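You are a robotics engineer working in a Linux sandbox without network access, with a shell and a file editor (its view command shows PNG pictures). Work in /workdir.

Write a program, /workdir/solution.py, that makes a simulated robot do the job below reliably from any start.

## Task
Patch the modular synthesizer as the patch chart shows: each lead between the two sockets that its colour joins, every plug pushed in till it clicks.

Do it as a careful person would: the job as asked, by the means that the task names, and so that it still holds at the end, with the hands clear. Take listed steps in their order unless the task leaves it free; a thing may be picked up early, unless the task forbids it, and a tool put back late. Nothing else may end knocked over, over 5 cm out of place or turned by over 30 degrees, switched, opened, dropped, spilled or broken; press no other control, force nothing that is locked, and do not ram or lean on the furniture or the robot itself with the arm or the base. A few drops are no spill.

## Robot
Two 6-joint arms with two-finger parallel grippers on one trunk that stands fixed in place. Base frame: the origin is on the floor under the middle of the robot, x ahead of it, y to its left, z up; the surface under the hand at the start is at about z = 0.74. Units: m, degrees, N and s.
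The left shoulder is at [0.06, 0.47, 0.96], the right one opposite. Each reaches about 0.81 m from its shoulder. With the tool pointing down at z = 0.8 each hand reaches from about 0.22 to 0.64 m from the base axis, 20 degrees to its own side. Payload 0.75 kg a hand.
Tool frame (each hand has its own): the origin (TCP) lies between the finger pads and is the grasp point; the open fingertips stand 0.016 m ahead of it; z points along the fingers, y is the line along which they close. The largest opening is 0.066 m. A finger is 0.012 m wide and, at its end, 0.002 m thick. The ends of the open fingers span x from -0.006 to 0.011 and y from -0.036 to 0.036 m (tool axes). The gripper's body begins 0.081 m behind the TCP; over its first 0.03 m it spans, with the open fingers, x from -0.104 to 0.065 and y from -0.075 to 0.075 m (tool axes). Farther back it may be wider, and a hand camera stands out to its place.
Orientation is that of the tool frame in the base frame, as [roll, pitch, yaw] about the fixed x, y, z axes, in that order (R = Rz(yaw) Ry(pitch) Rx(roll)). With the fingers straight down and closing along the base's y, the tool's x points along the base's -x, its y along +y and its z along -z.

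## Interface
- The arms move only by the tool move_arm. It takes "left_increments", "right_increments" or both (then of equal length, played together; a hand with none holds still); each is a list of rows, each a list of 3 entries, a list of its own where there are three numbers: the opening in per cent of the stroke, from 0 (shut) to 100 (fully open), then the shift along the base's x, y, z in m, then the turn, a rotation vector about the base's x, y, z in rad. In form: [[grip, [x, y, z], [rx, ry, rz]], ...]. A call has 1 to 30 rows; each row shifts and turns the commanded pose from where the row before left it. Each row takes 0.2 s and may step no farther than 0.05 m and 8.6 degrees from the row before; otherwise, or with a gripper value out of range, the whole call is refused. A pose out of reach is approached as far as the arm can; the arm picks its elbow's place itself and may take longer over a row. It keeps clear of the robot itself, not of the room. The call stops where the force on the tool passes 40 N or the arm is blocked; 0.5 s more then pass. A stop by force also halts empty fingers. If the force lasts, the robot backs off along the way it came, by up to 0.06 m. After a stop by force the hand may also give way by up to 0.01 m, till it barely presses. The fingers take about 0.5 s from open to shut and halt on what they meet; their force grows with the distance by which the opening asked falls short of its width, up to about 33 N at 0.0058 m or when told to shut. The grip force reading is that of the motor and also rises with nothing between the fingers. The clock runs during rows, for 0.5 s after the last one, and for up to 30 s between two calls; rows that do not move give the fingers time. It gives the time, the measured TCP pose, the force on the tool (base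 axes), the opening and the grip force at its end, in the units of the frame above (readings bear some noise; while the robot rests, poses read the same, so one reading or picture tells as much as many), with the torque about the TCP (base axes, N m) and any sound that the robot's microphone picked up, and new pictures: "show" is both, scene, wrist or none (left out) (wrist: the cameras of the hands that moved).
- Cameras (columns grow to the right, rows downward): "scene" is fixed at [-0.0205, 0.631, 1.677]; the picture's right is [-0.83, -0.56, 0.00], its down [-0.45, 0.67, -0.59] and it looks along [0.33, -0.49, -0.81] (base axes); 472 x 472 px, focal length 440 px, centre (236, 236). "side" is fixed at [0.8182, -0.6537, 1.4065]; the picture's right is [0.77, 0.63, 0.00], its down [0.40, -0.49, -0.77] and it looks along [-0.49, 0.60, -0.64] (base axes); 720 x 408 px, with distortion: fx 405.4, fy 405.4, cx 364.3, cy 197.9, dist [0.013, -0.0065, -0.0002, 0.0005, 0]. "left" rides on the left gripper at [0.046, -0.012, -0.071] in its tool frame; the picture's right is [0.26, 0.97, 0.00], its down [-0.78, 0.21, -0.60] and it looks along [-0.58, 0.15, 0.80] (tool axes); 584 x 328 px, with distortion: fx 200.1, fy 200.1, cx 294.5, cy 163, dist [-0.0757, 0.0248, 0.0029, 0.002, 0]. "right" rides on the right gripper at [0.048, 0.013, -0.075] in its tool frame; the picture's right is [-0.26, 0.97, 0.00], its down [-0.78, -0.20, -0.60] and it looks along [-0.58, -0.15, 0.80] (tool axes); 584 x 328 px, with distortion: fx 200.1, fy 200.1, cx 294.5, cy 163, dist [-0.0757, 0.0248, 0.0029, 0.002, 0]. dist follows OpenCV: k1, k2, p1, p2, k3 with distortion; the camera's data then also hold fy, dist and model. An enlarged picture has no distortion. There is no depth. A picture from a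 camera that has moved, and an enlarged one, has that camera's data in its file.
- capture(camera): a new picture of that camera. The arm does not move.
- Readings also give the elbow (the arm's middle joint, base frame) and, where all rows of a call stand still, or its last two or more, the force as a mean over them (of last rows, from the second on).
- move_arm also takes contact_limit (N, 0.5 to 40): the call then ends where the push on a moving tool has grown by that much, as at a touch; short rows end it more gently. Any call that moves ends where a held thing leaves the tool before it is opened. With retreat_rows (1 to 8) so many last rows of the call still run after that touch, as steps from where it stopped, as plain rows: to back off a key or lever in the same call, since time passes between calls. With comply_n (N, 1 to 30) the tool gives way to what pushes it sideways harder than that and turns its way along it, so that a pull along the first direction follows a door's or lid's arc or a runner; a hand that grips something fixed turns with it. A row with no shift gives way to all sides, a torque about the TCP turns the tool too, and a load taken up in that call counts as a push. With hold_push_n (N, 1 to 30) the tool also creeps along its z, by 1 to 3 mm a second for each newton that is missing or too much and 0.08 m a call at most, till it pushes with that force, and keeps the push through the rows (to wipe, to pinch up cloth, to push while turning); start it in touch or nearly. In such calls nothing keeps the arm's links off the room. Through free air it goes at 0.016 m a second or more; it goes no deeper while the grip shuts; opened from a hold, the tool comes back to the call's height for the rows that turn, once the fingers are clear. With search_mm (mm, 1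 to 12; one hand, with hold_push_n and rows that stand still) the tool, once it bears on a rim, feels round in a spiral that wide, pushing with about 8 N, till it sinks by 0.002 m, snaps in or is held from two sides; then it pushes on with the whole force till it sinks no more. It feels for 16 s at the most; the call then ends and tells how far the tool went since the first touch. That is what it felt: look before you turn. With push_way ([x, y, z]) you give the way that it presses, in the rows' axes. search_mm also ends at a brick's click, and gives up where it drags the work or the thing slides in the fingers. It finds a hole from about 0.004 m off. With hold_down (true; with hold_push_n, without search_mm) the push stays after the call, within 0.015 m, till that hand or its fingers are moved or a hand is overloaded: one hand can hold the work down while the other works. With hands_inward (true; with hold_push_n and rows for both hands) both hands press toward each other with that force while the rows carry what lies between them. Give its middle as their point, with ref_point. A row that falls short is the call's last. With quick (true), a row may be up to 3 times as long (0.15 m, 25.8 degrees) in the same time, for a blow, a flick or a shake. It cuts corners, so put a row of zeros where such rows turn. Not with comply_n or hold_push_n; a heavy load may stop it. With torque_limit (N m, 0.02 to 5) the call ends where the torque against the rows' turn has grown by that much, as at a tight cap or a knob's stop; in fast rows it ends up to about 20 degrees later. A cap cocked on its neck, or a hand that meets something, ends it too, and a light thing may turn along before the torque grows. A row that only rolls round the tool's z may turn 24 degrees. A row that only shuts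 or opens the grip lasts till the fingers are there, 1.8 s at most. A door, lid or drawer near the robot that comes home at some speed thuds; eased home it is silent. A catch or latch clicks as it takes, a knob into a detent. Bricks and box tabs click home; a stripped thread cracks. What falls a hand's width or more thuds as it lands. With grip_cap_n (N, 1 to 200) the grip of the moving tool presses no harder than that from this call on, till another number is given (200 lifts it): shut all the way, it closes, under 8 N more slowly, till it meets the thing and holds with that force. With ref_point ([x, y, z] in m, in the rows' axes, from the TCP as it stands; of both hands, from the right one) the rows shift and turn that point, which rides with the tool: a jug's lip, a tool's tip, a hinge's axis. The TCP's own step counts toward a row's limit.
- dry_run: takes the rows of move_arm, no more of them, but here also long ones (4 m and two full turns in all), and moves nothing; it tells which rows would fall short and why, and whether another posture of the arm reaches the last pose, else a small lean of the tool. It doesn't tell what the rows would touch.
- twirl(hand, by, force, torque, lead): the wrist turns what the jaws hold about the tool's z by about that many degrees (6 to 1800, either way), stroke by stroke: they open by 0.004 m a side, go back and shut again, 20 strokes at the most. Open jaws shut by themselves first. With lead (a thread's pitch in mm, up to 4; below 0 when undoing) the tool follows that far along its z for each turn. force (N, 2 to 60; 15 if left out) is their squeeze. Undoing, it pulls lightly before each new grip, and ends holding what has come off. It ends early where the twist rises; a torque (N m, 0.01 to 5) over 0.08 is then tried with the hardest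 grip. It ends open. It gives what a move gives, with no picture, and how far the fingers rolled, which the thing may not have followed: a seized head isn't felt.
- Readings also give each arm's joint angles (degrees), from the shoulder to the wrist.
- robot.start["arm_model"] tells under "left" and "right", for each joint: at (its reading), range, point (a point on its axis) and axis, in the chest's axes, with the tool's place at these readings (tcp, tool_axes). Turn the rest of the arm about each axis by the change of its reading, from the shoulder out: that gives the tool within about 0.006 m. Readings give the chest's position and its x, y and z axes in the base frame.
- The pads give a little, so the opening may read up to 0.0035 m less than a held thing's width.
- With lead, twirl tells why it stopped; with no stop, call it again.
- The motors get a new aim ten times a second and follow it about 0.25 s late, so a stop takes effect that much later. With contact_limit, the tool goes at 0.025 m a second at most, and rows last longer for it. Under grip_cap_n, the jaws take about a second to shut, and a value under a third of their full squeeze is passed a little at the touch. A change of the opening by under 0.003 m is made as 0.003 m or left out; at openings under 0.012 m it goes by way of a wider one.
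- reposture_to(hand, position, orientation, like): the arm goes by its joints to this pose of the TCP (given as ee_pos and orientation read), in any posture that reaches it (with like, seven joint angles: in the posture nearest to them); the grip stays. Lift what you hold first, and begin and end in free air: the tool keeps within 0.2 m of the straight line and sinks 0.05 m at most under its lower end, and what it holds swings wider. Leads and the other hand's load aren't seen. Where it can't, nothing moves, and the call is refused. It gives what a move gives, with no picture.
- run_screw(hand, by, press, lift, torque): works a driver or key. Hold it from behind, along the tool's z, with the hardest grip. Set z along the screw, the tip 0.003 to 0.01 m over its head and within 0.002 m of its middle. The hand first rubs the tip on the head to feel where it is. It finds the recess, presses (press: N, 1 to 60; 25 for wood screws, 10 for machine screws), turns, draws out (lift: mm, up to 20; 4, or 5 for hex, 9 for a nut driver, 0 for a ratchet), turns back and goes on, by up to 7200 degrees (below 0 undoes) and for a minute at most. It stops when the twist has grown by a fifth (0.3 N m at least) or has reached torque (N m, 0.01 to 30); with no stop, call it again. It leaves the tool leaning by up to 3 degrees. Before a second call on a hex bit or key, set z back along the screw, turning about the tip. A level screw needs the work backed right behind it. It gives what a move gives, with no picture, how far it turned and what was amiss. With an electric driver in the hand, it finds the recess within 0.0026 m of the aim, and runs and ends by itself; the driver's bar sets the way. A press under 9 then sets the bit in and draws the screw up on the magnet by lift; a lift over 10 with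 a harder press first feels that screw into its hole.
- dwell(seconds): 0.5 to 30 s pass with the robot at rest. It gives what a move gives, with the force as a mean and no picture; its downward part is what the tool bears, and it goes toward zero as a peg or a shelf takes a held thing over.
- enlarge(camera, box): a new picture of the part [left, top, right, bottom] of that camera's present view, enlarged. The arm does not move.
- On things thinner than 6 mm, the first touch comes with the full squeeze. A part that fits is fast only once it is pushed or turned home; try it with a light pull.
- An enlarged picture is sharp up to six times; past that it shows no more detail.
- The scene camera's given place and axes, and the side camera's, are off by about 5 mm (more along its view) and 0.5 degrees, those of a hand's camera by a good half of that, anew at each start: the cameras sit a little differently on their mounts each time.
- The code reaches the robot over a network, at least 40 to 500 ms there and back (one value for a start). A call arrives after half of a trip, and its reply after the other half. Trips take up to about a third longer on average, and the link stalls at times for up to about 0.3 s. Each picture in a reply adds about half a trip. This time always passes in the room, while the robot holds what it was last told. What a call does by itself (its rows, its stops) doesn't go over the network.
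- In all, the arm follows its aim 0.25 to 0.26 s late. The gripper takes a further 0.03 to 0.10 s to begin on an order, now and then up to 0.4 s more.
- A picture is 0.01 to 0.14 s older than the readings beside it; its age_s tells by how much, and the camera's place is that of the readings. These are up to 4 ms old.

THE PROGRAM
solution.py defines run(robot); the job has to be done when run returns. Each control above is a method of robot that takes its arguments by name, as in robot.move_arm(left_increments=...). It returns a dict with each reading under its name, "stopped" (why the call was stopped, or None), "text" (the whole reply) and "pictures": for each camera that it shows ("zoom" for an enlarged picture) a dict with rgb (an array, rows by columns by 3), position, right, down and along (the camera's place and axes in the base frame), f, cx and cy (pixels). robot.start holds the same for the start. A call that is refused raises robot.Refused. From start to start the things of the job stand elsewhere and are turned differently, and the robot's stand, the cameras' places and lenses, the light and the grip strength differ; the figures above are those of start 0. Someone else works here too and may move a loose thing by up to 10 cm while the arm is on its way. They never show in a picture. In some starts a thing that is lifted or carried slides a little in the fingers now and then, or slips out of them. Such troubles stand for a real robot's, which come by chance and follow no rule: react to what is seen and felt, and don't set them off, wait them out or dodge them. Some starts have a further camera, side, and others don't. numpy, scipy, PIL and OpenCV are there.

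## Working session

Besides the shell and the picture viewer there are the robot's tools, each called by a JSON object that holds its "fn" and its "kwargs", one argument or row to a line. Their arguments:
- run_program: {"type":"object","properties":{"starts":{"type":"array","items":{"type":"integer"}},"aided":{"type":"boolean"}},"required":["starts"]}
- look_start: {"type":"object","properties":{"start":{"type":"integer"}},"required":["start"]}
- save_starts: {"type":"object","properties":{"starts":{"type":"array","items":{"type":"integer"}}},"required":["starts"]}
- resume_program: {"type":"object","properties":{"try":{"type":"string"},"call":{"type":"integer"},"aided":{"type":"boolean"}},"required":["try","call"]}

Start 0 reads:
time: 0.0
left_ee_pos: [0.3715, 0.3916, 0.999]
left_orientation: [179.8, -1.1, 180.0]
left_force: [-0.1, -0.1, 0.5]
left_torque: [0.02, 0.0, 0.03]
left_opening: 0.0661
left_grip_force: 0.0
left_joint angles: [14.1, -5.2, 0.0, 107.8, 0.1, 78.5, 14.1]
left_elbow: [0.0911, 0.4621, 1.2641]
right_ee_pos: [0.3468, -0.0586, 0.9732]
right_orientation: [-179.0, -0.8, -179.6]
right_force: [-0.1, 0.0, -0.1]
right_torque: [0.04, 0.01, 0.01]
right_opening: 0.0661
right_grip_force: 0.2
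right_joint angles: [55.1, 31.2, 0.0, 61.2, 0.1, 88.9, 54.6]
right_elbow: [0.178, -0.3009, 1.186]
chest position: [-0.0002, -0.0001, 0.96]
chest axes: [[1.0, 0.0, 0.0], [0.0, 1.0, 0.0], [0.0, 0.0, 1.0]]
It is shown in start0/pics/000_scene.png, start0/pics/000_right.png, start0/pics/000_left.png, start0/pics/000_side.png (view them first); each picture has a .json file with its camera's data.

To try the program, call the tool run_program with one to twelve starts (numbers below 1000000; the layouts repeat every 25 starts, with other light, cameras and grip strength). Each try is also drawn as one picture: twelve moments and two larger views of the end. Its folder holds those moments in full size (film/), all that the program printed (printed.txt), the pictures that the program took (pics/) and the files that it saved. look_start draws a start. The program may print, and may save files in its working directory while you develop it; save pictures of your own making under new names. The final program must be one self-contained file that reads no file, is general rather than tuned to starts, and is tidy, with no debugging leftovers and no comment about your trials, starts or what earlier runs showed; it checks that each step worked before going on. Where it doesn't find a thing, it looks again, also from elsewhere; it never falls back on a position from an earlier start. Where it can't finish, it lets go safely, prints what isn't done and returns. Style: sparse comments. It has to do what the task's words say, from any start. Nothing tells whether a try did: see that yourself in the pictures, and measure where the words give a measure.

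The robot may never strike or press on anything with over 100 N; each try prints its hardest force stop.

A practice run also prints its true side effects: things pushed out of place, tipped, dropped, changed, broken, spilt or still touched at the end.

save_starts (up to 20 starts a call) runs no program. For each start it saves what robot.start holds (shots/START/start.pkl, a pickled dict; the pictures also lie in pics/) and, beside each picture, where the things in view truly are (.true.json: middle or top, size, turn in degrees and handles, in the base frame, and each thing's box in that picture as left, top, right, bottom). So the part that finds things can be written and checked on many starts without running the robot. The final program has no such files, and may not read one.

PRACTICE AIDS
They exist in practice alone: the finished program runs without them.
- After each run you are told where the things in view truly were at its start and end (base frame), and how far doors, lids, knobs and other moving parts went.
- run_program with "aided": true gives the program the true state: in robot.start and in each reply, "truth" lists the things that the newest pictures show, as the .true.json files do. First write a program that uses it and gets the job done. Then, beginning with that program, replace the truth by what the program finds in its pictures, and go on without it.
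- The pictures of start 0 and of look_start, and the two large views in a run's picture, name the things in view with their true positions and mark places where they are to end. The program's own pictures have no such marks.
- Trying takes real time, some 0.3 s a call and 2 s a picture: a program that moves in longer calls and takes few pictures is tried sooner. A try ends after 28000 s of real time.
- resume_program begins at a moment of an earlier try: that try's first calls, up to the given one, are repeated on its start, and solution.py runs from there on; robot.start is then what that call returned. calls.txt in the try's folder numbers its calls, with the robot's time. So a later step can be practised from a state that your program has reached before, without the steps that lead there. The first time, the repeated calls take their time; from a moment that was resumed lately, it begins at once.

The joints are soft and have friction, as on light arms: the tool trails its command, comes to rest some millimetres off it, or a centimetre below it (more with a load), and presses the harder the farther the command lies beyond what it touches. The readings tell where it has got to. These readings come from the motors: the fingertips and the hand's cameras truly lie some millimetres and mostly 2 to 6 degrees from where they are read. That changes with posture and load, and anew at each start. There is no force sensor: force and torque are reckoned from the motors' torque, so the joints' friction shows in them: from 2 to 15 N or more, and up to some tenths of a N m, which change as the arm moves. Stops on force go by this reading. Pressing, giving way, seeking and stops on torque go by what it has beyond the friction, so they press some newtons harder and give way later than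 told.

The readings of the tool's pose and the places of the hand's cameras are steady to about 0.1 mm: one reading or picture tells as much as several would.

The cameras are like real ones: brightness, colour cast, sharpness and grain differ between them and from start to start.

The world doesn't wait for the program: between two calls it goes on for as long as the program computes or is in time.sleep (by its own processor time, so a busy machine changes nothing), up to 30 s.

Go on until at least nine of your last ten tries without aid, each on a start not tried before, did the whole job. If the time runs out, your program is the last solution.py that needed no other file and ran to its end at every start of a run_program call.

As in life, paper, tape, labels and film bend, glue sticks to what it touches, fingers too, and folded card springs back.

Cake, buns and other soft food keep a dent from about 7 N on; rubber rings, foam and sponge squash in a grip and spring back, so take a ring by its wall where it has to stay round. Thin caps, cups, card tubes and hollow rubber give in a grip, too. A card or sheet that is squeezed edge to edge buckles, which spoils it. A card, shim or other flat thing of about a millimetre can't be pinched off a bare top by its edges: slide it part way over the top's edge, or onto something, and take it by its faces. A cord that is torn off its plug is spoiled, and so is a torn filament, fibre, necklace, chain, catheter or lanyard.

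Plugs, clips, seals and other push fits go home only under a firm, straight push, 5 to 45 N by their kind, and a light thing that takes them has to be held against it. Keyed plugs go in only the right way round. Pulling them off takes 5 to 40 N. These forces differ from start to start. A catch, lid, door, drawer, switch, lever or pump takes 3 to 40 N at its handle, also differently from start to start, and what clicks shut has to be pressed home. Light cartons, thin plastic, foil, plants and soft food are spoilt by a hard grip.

```bash
cd /workdir; ls -laR . | head -50; cat start0/pics/*.json; nproc; free -g; python3 -c "import cv2, scipy, numpy; print(cv2.__version__, scipy.__version__, numpy.__version__)"; pip list 2>/dev/null
```

```text
.:
total 16
drwxr-xr-x  4 agent agent 4096 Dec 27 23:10 .
drwxr-xr-x 22 root  root  4096 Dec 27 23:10 ..
drwxr-xr-x  2 agent agent 4096 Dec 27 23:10 pics
drwxr-xr-x  3 agent agent 4096 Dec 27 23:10 start0

./pics:
total 8
drwxr-xr-x 2 agent agent 4096 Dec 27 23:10 .
drwxr-xr-x 4 agent agent 4096 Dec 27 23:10 ..

./start0:
total 12
drwxr-xr-x 3 agent agent 4096 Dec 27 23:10 .
drwxr-xr-x 4 agent agent 4096 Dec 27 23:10 ..
drwxr-xr-x 2 agent agent 4096 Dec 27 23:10 pics

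./start0/pics:
total 1520
drwxr-xr-x 2 agent agent   4096 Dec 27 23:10 .
drwxr-xr-x 3 agent agent   4096 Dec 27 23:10 ..
-rw-r--r-- 1 agent agent    273 Jan  1  1970 000_left.json
-rw-r--r-- 1 agent agent 294499 Jan  1  1970 000_left.png
-rw-r--r-- 1 agent agent    277 Jan  1  1970 000_right.json
-rw-r--r-- 1 agent agent 317035 Jan  1  1970 000_right.png
-rw-r--r-- 1 agent agent    197 Jan  1  1970 000_scene.json
-rw-r--r-- 1 agent agent 392927 Jan  1  1970 000_scene.png
-rw-r--r-- 1 agent agent    276 Jan  1  1970 000_side.json
-rw-r--r-- 1 agent agent 522102 Jan  1  1970 000_side.png
{"position": [0.3267, 0.3805, 1.07], "right": [-0.2564, 0.9666, 0.0073], "down": [0.7865, 0.2043, 0.5829], "along": [0.5619, 0.1552, -0.8125], "f": 200.1, "cx": 294.5, "cy": 163.0, "fy": 200.1, "dist": [-0.0757, 0.0248, 0.0029, 0.002, 0], "model": "radial", "age_s": 0.123}{"position": [0.2999, -0.0445, 1.0483], "right": [0.2486, 0.9684, -0.0217], "down": [0.7853, -0.1885, 0.5897], "along": [0.567, -0.1636, -0.8074], "f": 200.1, "cx": 294.5, "cy": 163.0, "fy": 200.1, "dist": [-0.0757, 0.0248, 0.0029, 0.002, 0], "model": "radial", "age_s": 0.116}{"position": [-0.0205, 0.631, 1.677], "right": [-0.8304, -0.5572, 0.0], "down": [-0.4518, 0.6734, -0.5852], "along": [0.326, -0.4859, -0.8109], "f": 440.3, "cx": 236.0, "cy": 236.0, "age_s": 0.134}{"position": [0.8182, -0.6537, 1.4065], "right": [0.7739, 0.6333, 0.0], "down": [0.4029, -0.4923, -0.7716], "along": [-0.4887, 0.5971, -0.6361], "f": 405.4, "cx": 364.3, "cy": 197.9, "fy": 405.4, "dist": [0.013, -0.0065, -0.0002, 0.0005, 0], "model": "radial", "age_s": 0.118}2
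               total        used        free      shared  buff/cache   available
Mem:               3           0           3           0           0           3
Swap:              0           0           0
4.12.0 1.16.1 2.3.5
```

View /workdir/start0/pics/000_scene.png

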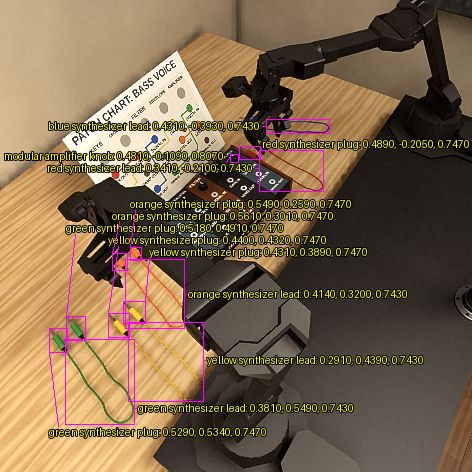

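View /workdir/start0/pics/000_right.png

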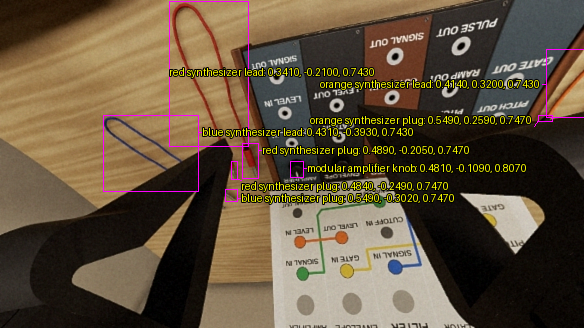

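View /workdir/start0/pics/000_left.png

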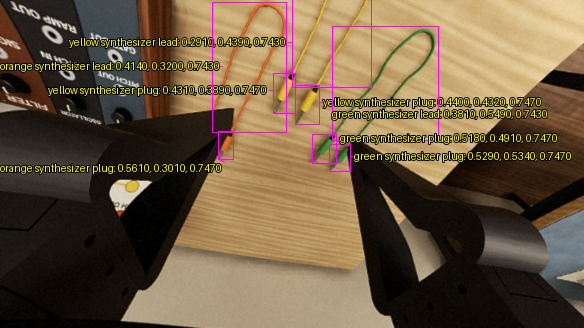

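View /workdir/start0/pics/000_side.png

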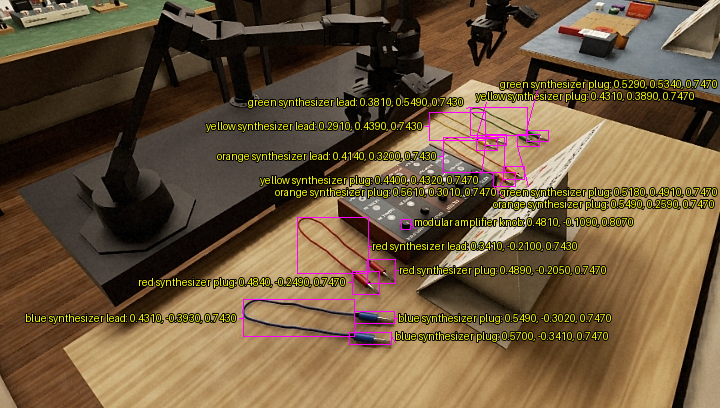

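{"fn": "save_starts", "kwargs": {
  "starts": [0,1,2,3,4,5,6,7,8,9,10,11]
}}

```text
shots/0: start.pkl, pics/000_scene.true.json, pics/000_right.true.json, pics/000_left.true.json, pics/000_side.true.json
shots/1: start.pkl, pics/000_scene.true.json, pics/000_right.true.json, pics/000_left.true.json, pics/000_side.true.json
shots/2: start.pkl, pics/000_scene.true.json, pics/000_right.true.json, pics/000_left.true.json, pics/000_side.true.json
shots/3: start.pkl, pics/000_scene.true.json, pics/000_right.true.json, pics/000_left.true.json, pics/000_side.true.json
shots/4: start.pkl, pics/000_scene.true.json, pics/000_right.true.json, pics/000_left.true.json, pics/000_side.true.json
shots/5: start.pkl, pics/000_scene.true.json, pics/000_right.true.json, pics/000_left.true.json, pics/000_side.true.json
shots/6: start.pkl, pics/000_scene.true.json, pics/000_right.true.json, pics/000_left.true.json, pics/000_side.true.json
shots/7: start.pkl, pics/000_scene.true.json, pics/000_right.true.json, pics/000_left.true.json, pics/000_side.true.json
shots/8: start.pkl, pics/000_scene.true.json, pics/000_right.true.json, pics/000_left.true.json, pics/000_side.true.json
shots/9: start.pkl, pics/000_scene.true.json, pics/000_right.true.json, pics/000_left.true.json, pics/000_side.true.json
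shots/10: start.pkl, pics/000_scene.true.json, pics/000_right.true.json, pics/000_left.true.json, pics/000_side.true.json
shots/11: start.pkl, pics/000_scene.true.json, pics/000_right.true.json, pics/000_left.true.json, pics/000_side.true.json
```

{"fn": "save_starts", "kwargs": {
  "starts": [12,13,14,15,16,17,18,19,20,21,22,23,24]
}}

```text
shots/12: start.pkl, pics/000_scene.true.json, pics/000_right.true.json, pics/000_left.true.json, pics/000_side.true.json
shots/13: start.pkl, pics/000_scene.true.json, pics/000_right.true.json, pics/000_left.true.json, pics/000_side.true.json
shots/14: start.pkl, pics/000_scene.true.json, pics/000_right.true.json, pics/000_left.true.json, pics/000_side.true.json
shots/15: start.pkl, pics/000_scene.true.json, pics/000_right.true.json, pics/000_left.true.json, pics/000_side.true.json
shots/16: start.pkl, pics/000_scene.true.json, pics/000_right.true.json, pics/000_left.true.json, pics/000_side.true.json
shots/17: start.pkl, pics/000_scene.true.json, pics/000_right.true.json, pics/000_left.true.json, pics/000_side.true.json
shots/18: start.pkl, pics/000_scene.true.json, pics/000_right.true.json, pics/000_left.true.json, pics/000_side.true.json
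shots/19: start.pkl, pics/000_scene.true.json, pics/000_right.true.json, pics/000_left.true.json, pics/000_side.true.json
shots/20: start.pkl, pics/000_scene.true.json, pics/000_right.true.json, pics/000_left.true.json, pics/000_side.true.json
shots/21: start.pkl, pics/000_scene.true.json, pics/000_right.true.json, pics/000_left.true.json, pics/000_side.true.json
shots/22: start.pkl, pics/000_scene.true.json, pics/000_right.true.json, pics/000_left.true.json, pics/000_side.true.json
shots/23: start.pkl, pics/000_scene.true.json, pics/000_right.true.json, pics/000_left.true.json, pics/000_side.true.json
shots/24: start.pkl, pics/000_scene.true.json, pics/000_right.true.json, pics/000_left.true.json, pics/000_side.true.json
```

```bash
cd /workdir; ls shots/0 shots/0/pics; cat shots/0/pics/000_side.true.json; echo; python3 -c "
import pickle
s=pickle.load(open('shots/0/start.pkl','rb'))
for k,v in s.items():
    if k=='pictures':
        for c,p in v.items(): print(c,{a:(b.shape if a=='rgb' else b) for a,b in p.items()})
    else: print(k,':',v)
"
```

```text
shots/0:
pics
start.pkl

shots/0/pics:
000_left.json
000_left.png
000_left.true.json
000_right.json
000_right.png
000_right.true.json
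000_scene.json
000_scene.png
000_scene.true.json
000_side.json
000_side.png
000_side.true.json
{"time_s": 0.0, "things": [{"name": "red synthesizer lead", "centre": [0.341, -0.21, 0.743], "corners": [[0.248, -0.214, 0.742], [0.448, -0.245, 0.747], [0.454, -0.201, 0.747], [0.247, -0.186, 0.742]], "top_z": 0.747, "box": [297, 217, 368, 273]}, {"name": "red synthesizer plug", "centre": [0.489, -0.205, 0.747], "size": [0.015, 0.015, 0.076], "yaw": 83.0, "tilt": 90, "foot_top_z": [0.74, 0.755], "box": [367, 259, 395, 283]}, {"name": "red synthesizer plug", "centre": [0.484, -0.249, 0.747], "size": [0.015, 0.015, 0.076], "yaw": 83.0, "tilt": 90, "foot_top_z": [0.74, 0.755], "box": [352, 271, 379, 294]}, {"name": "yellow synthesizer lead", "centre": [0.291, 0.439, 0.743], "corners": [[0.196, 0.441, 0.742], [0.396, 0.395, 0.747], [0.404, 0.439, 0.747], [0.201, 0.475, 0.742]], "top_z": 0.747, "box": [429, 112, 485, 140]}, {"name": "yellow synthesizer plug", "centre": [0.44, 0.432, 0.747], "size": [0.015, 0.015, 0.076], "yaw": 79.0, "tilt": 90, "foot_top_z": [0.74, 0.755], "box": [485, 134, 506, 145]}, {"name": "yellow synthesizer plug", "centre": [0.431, 0.389, 0.747], "size": [0.015, 0.015, 0.076], "yaw": 79.0, "tilt": 90, "foot_top_z": [0.74, 0.755], "box": [476, 138, 497, 150]}, {"name": "blue synthesizer lead", "centre": [0.431, -0.393, 0.743], "corners": [[0.34, -0.423, 0.742], [0.352, -0.452, 0.742], [0.539, -0.358, 0.747], [0.517, -0.32, 0.747]], "top_z": 0.747, "box": [243, 299, 354, 336]}, {"name": "blue synthesizer plug", "centre": [0.549, -0.302, 0.747], "size": [0.015, 0.015, 0.076], "yaw": 119.0, "tilt": 90, "foot_top_z": [0.74, 0.755], "box": [354, 311, 394, 323]}, {"name": "blue synthesizer plug", "centre": [0.57, -0.341, 0.747], "size": [0.015, 0.015, 0.076], "yaw":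 119.0, "tilt": 90, "foot_top_z": [0.74, 0.755], "box": [349, 332, 391, 344]}, {"name": "green synthesizer lead", "centre": [0.381, 0.549, 0.743], "corners": [[0.284, 0.56, 0.742], [0.483, 0.5, 0.747], [0.494, 0.543, 0.747], [0.294, 0.588, 0.742]], "top_z": 0.747, "box": [470, 107, 527, 135]}, {"name": "green synthesizer plug", "centre": [0.529, 0.534, 0.747], "size": [0.015, 0.015, 0.076], "yaw": 76.0, "tilt": 90, "foot_top_z": [0.74, 0.755], "box": [526, 130, 548, 141]}, {"name": "green synthesizer plug", "centre": [0.518, 0.491, 0.747], "size": [0.015, 0.015, 0.076], "yaw": 76.0, "tilt": 90, "foot_top_z": [0.74, 0.755], "box": [517, 134, 539, 146]}, {"name": "orange synthesizer lead", "centre": [0.414, 0.32, 0.743], "corners": [[0.319, 0.33, 0.742], [0.514, 0.268, 0.747], [0.526, 0.311, 0.747], [0.327, 0.364, 0.742]], "top_z": 0.747, "box": [443, 137, 504, 172]}, {"name": "orange synthesizer plug", "centre": [0.561, 0.301, 0.747], "size": [0.015, 0.015, 0.076], "yaw": 74.0, "tilt": 90, "foot_top_z": [0.74, 0.755], "box": [503, 166, 524, 179]}, {"name": "orange synthesizer plug", "centre": [0.549, 0.259, 0.747], "size": [0.015, 0.015, 0.076], "yaw": 74.0, "tilt": 90, "foot_top_z": [0.74, 0.755], "box": [493, 172, 515, 186]}, {"name": "modular amplifier knob", "centre": [0.481, -0.109, 0.807], "handles": [[0.481, -0.109, 0.81]], "moves": "turns", "axis": [0.0, 0.0, -1.0], "pivot": [0.481, -0.109, 0.8], "now": -0.0, "shut_open": [-135.0, 135.0], "box": [401, 219, 410, 229]}]}
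stopped : None
text : time: 0.0
left_ee_pos: [0.3715, 0.3916, 0.999]
left_orientation: [179.8, -1.1, 180.0]
left_force: [-0.1, -0.1, 0.5]
left_torque: [0.02, 0.0, 0.03]
left_opening: 0.0661
left_grip_force: 0.0
left_joint angles: [14.1, -5.2, 0.0, 107.8, 0.1, 78.5, 14.1]
left_elbow: [0.0911, 0.4621, 1.2641]
right_ee_pos: [0.3468, -0.0586, 0.9732]
right_orientation: [-179.0, -0.8, -179.6]
right_force: [-0.1, 0.0, -0.1]
right_torque: [0.04, 0.01, 0.01]
right_opening: 0.0661
right_grip_force: 0.2
right_joint angles: [55.1, 31.2, 0.0, 61.2, 0.1, 88.9, 54.6]
right_elbow: [0.178, -0.3009, 1.186]
chest position: [-0.0002, -0.0001, 0.96]
chest axes: [[1.0, 0.0, 0.0], [0.0, 1.0, 0.0], [0.0, 0.0, 1.0]]
time : 0.0
left_ee_pos : [0.3715, 0.3916, 0.999]
left_orientation : [179.8, -1.1, 180.0]
left_force : [-0.1, -0.1, 0.5]
left_torque : [0.02, 0.0, 0.03]
left_opening : 0.0661
left_grip_force : 0.0
left_joint angles : [14.1, -5.2, 0.0, 107.8, 0.1, 78.5, 14.1]
left_elbow : [0.0911, 0.4621, 1.2641]
right_ee_pos : [0.3468, -0.0586, 0.9732]
right_orientation : [-179.0, -0.8, -179.6]
right_force : [-0.1, 0.0, -0.1]
right_torque : [0.04, 0.01, 0.01]
right_opening : 0.0661
right_grip_force : 0.2
right_joint angles : [55.1, 31.2, 0.0, 61.2, 0.1, 88.9, 54.6]
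right_elbow : [0.178, -0.3009, 1.186]
chest position : [-0.0002, -0.0001, 0.96]
chest axes : [[1.0, 0.0, 0.0], [0.0, 1.0, 0.0], [0.0, 0.0, 1.0]]
scene {'position': array([-0.0205,  0.631 ,  1.677 ]), 'right': array([-0.8304, -0.5572,  0.    ]), 'down': array([-0.4518,  0.6734, -0.5852]), 'along': array([ 0.326 , -0.4859, -0.8109]), 'f': 440.3, 'cx': 236.0, 'cy': 236.0, 'age_s': 0.134, 'rgb': (472, 472, 3)}
right {'position': array([ 0.2999, -0.0445,  1.0483]), 'right': array([ 0.2486,  0.9684, -0.0217]), 'down': array([ 0.7853, -0.1885,  0.5897]), 'along': array([ 0.567 , -0.1636, -0.8074]), 'f': 200.1, 'cx': 294.5, 'cy': 163.0, 'fy': 200.1, 'dist': array([-0.0757,  0.0248,  0.0029,  0.002 ,  0.    ]), 'model': 'radial', 'age_s': 0.116, 'rgb': (328, 584, 3)}
left {'position': array([0.3267, 0.3805, 1.07  ]), 'right': array([-0.2564,  0.9666,  0.0073]), 'down': array([0.7865, 0.2043, 0.5829]), 'along': array([ 0.5619,  0.1552, -0.8125]), 'f': 200.1, 'cx': 294.5, 'cy': 163.0, 'fy': 200.1, 'dist': array([-0.0757,  0.0248,  0.0029,  0.002 ,  0.    ]), 'model': 'radial', 'age_s': 0.123, 'rgb': (328, 584, 3)}
side {'position': array([ 0.8182, -0.6537,  1.4065]), 'right': array([0.7739, 0.6333, 0.    ]), 'down': array([ 0.4029, -0.4923, -0.7716]), 'along': array([-0.4887,  0.5971, -0.6361]), 'f': 405.4, 'cx': 364.3, 'cy': 197.9, 'fy': 405.4, 'dist': array([ 0.013 , -0.0065, -0.0002,  0.0005,  0.    ]), 'model': 'radial', 'age_s': 0.118, 'rgb': (408, 720, 3)}
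arm_model : {'left': {'at': [14.08, -5.22, 0.0, 107.83, 0.08, 78.51, 14.06], 'range': [[-175.0, 175.0], [-104.0, 70.0], [0.0, 0.0], [2.0, 178.0], [-175.0, 175.0], [-105.0, 126.0], [-175.0, 175.0]], 'point': [[0.06, 0.47, -0.048], [0.06, 0.47, 0.0], [0.06, 0.47, 0.0], [0.0911, 0.4622, 0.3042], [0.2804, 0.4147, 0.2605], [0.375, 0.391, 0.2387], [0.373, 0.3914, 0.134]], 'axis': [[0.0, 0.0, -1.0], [0.2432, 0.97, 0.0], [0.0, 0.0, 0.0], [0.2432, 0.97, 0.0], [-0.9466, 0.2374, 0.2183], [0.2429, 0.97, -0.0014], [0.0192, -0.0034, 0.9998]], 'slides': [False, False, False, False, False, False, False], 'tcp': [0.3713, 0.3917, 0.039], 'tool_axes': [[-0.9998, -0.0008, 0.0184], [-0.0007, 1.0, 0.0034], [-0.0184, 0.0034, -0.9998]]}, 'right': {'at': [55.1, 31.2, 0.0, 61.25, 0.09, 88.89, 54.61], 'range': [[-175.0, 175.0], [-104.0, 70.0], [0.0, 0.0], [2.0, 178.0], [-175.0, 175.0], [-105.0, 126.0], [-175.0, 175.0]], 'point': [[0.06, -0.47, -0.0481], [0.06, -0.47, 0.0], [0.06, -0.47, 0.0], [0.1781, -0.3008, 0.2258], [0.2924, -0.1369, 0.2172], [0.3496, -0.055, 0.2129], [0.348, -0.0569, 0.1082]], 'axis': [[0.0, 0.0, 1.0], [-0.8201, 0.5722, 0.0], [0.0, 0.0, 0.0], [-0.8201, 0.5722, 0.0], [0.5717, 0.8194, -0.0427], [-0.8201, 0.5723, 0.0016], [-0.0147, -0.0183, -0.9997]], 'slides': [False, False, False, False, False, False, False], 'tcp': [0.3467, -0.0586, 0.0132], 'tool_axes': [[-0.9999, -0.0075, 0.014], [-0.0077, 0.9998, -0.0182], [-0.0139, -0.0183, -0.9997]]}}
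```

```bash
cd /workdir; mkdir -p dev view; cat > dev/montage.py <<'EOF'
import sys, cv2, numpy as np
def montage(files, cols, out, scale=1.0, labels=None):
    ims=[cv2.imread(f) if isinstance(f,str) else f for f in files]
    ims=[cv2.resize(i,None,fx=scale,fy=scale,interpolation=cv2.INTER_AREA if scale<1 else cv2.INTER_CUBIC) for i in ims]
    h=max(i.shape[0] for i in ims); w=max(i.shape[1] for i in ims)
    rows=(len(ims)+cols-1)//cols
    M=np.zeros((rows*h,cols*w,3),np.uint8)
    for k,i in enumerate(ims):
        r,c=divmod(k,cols); M[r*h:r*h+i.shape[0],c*w:c*w+i.shape[1]]=i
        if labels: 
            cv2.putText(M,str(labels[k]),(c*w+3,r*h+14),cv2.FONT_HERSHEY_SIMPLEX,0.5,(0,0,0),3)
            cv2.putText(M,str(labels[k]),(c*w+3,r*h+14),cv2.FONT_HERSHEY_SIMPLEX,0.5,(0,255,255),1)
    cv2.imwrite(out,M)
if __name__=='__main__':
    out=sys.argv[1]; cols=int(sys.argv[2]); scale=float(sys.argv[3]); f=sys.argv[4:]
    montage(f,cols,out,scale,[x.replace('/pics/','/')[-28:] for x in f])
EOF
python3 dev/montage.py view/m1.png 4 1.0 shots/{0,1,2,3,4,5,6,7,8,9,10,11}/pics/000_scene.png
python3 dev/montage.py view/m2.png 4 1.0 shots/{12,13,14,15,16,17,18,19,20,21,22,23}/pics/000_scene.png
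```

```text
(no output)
```

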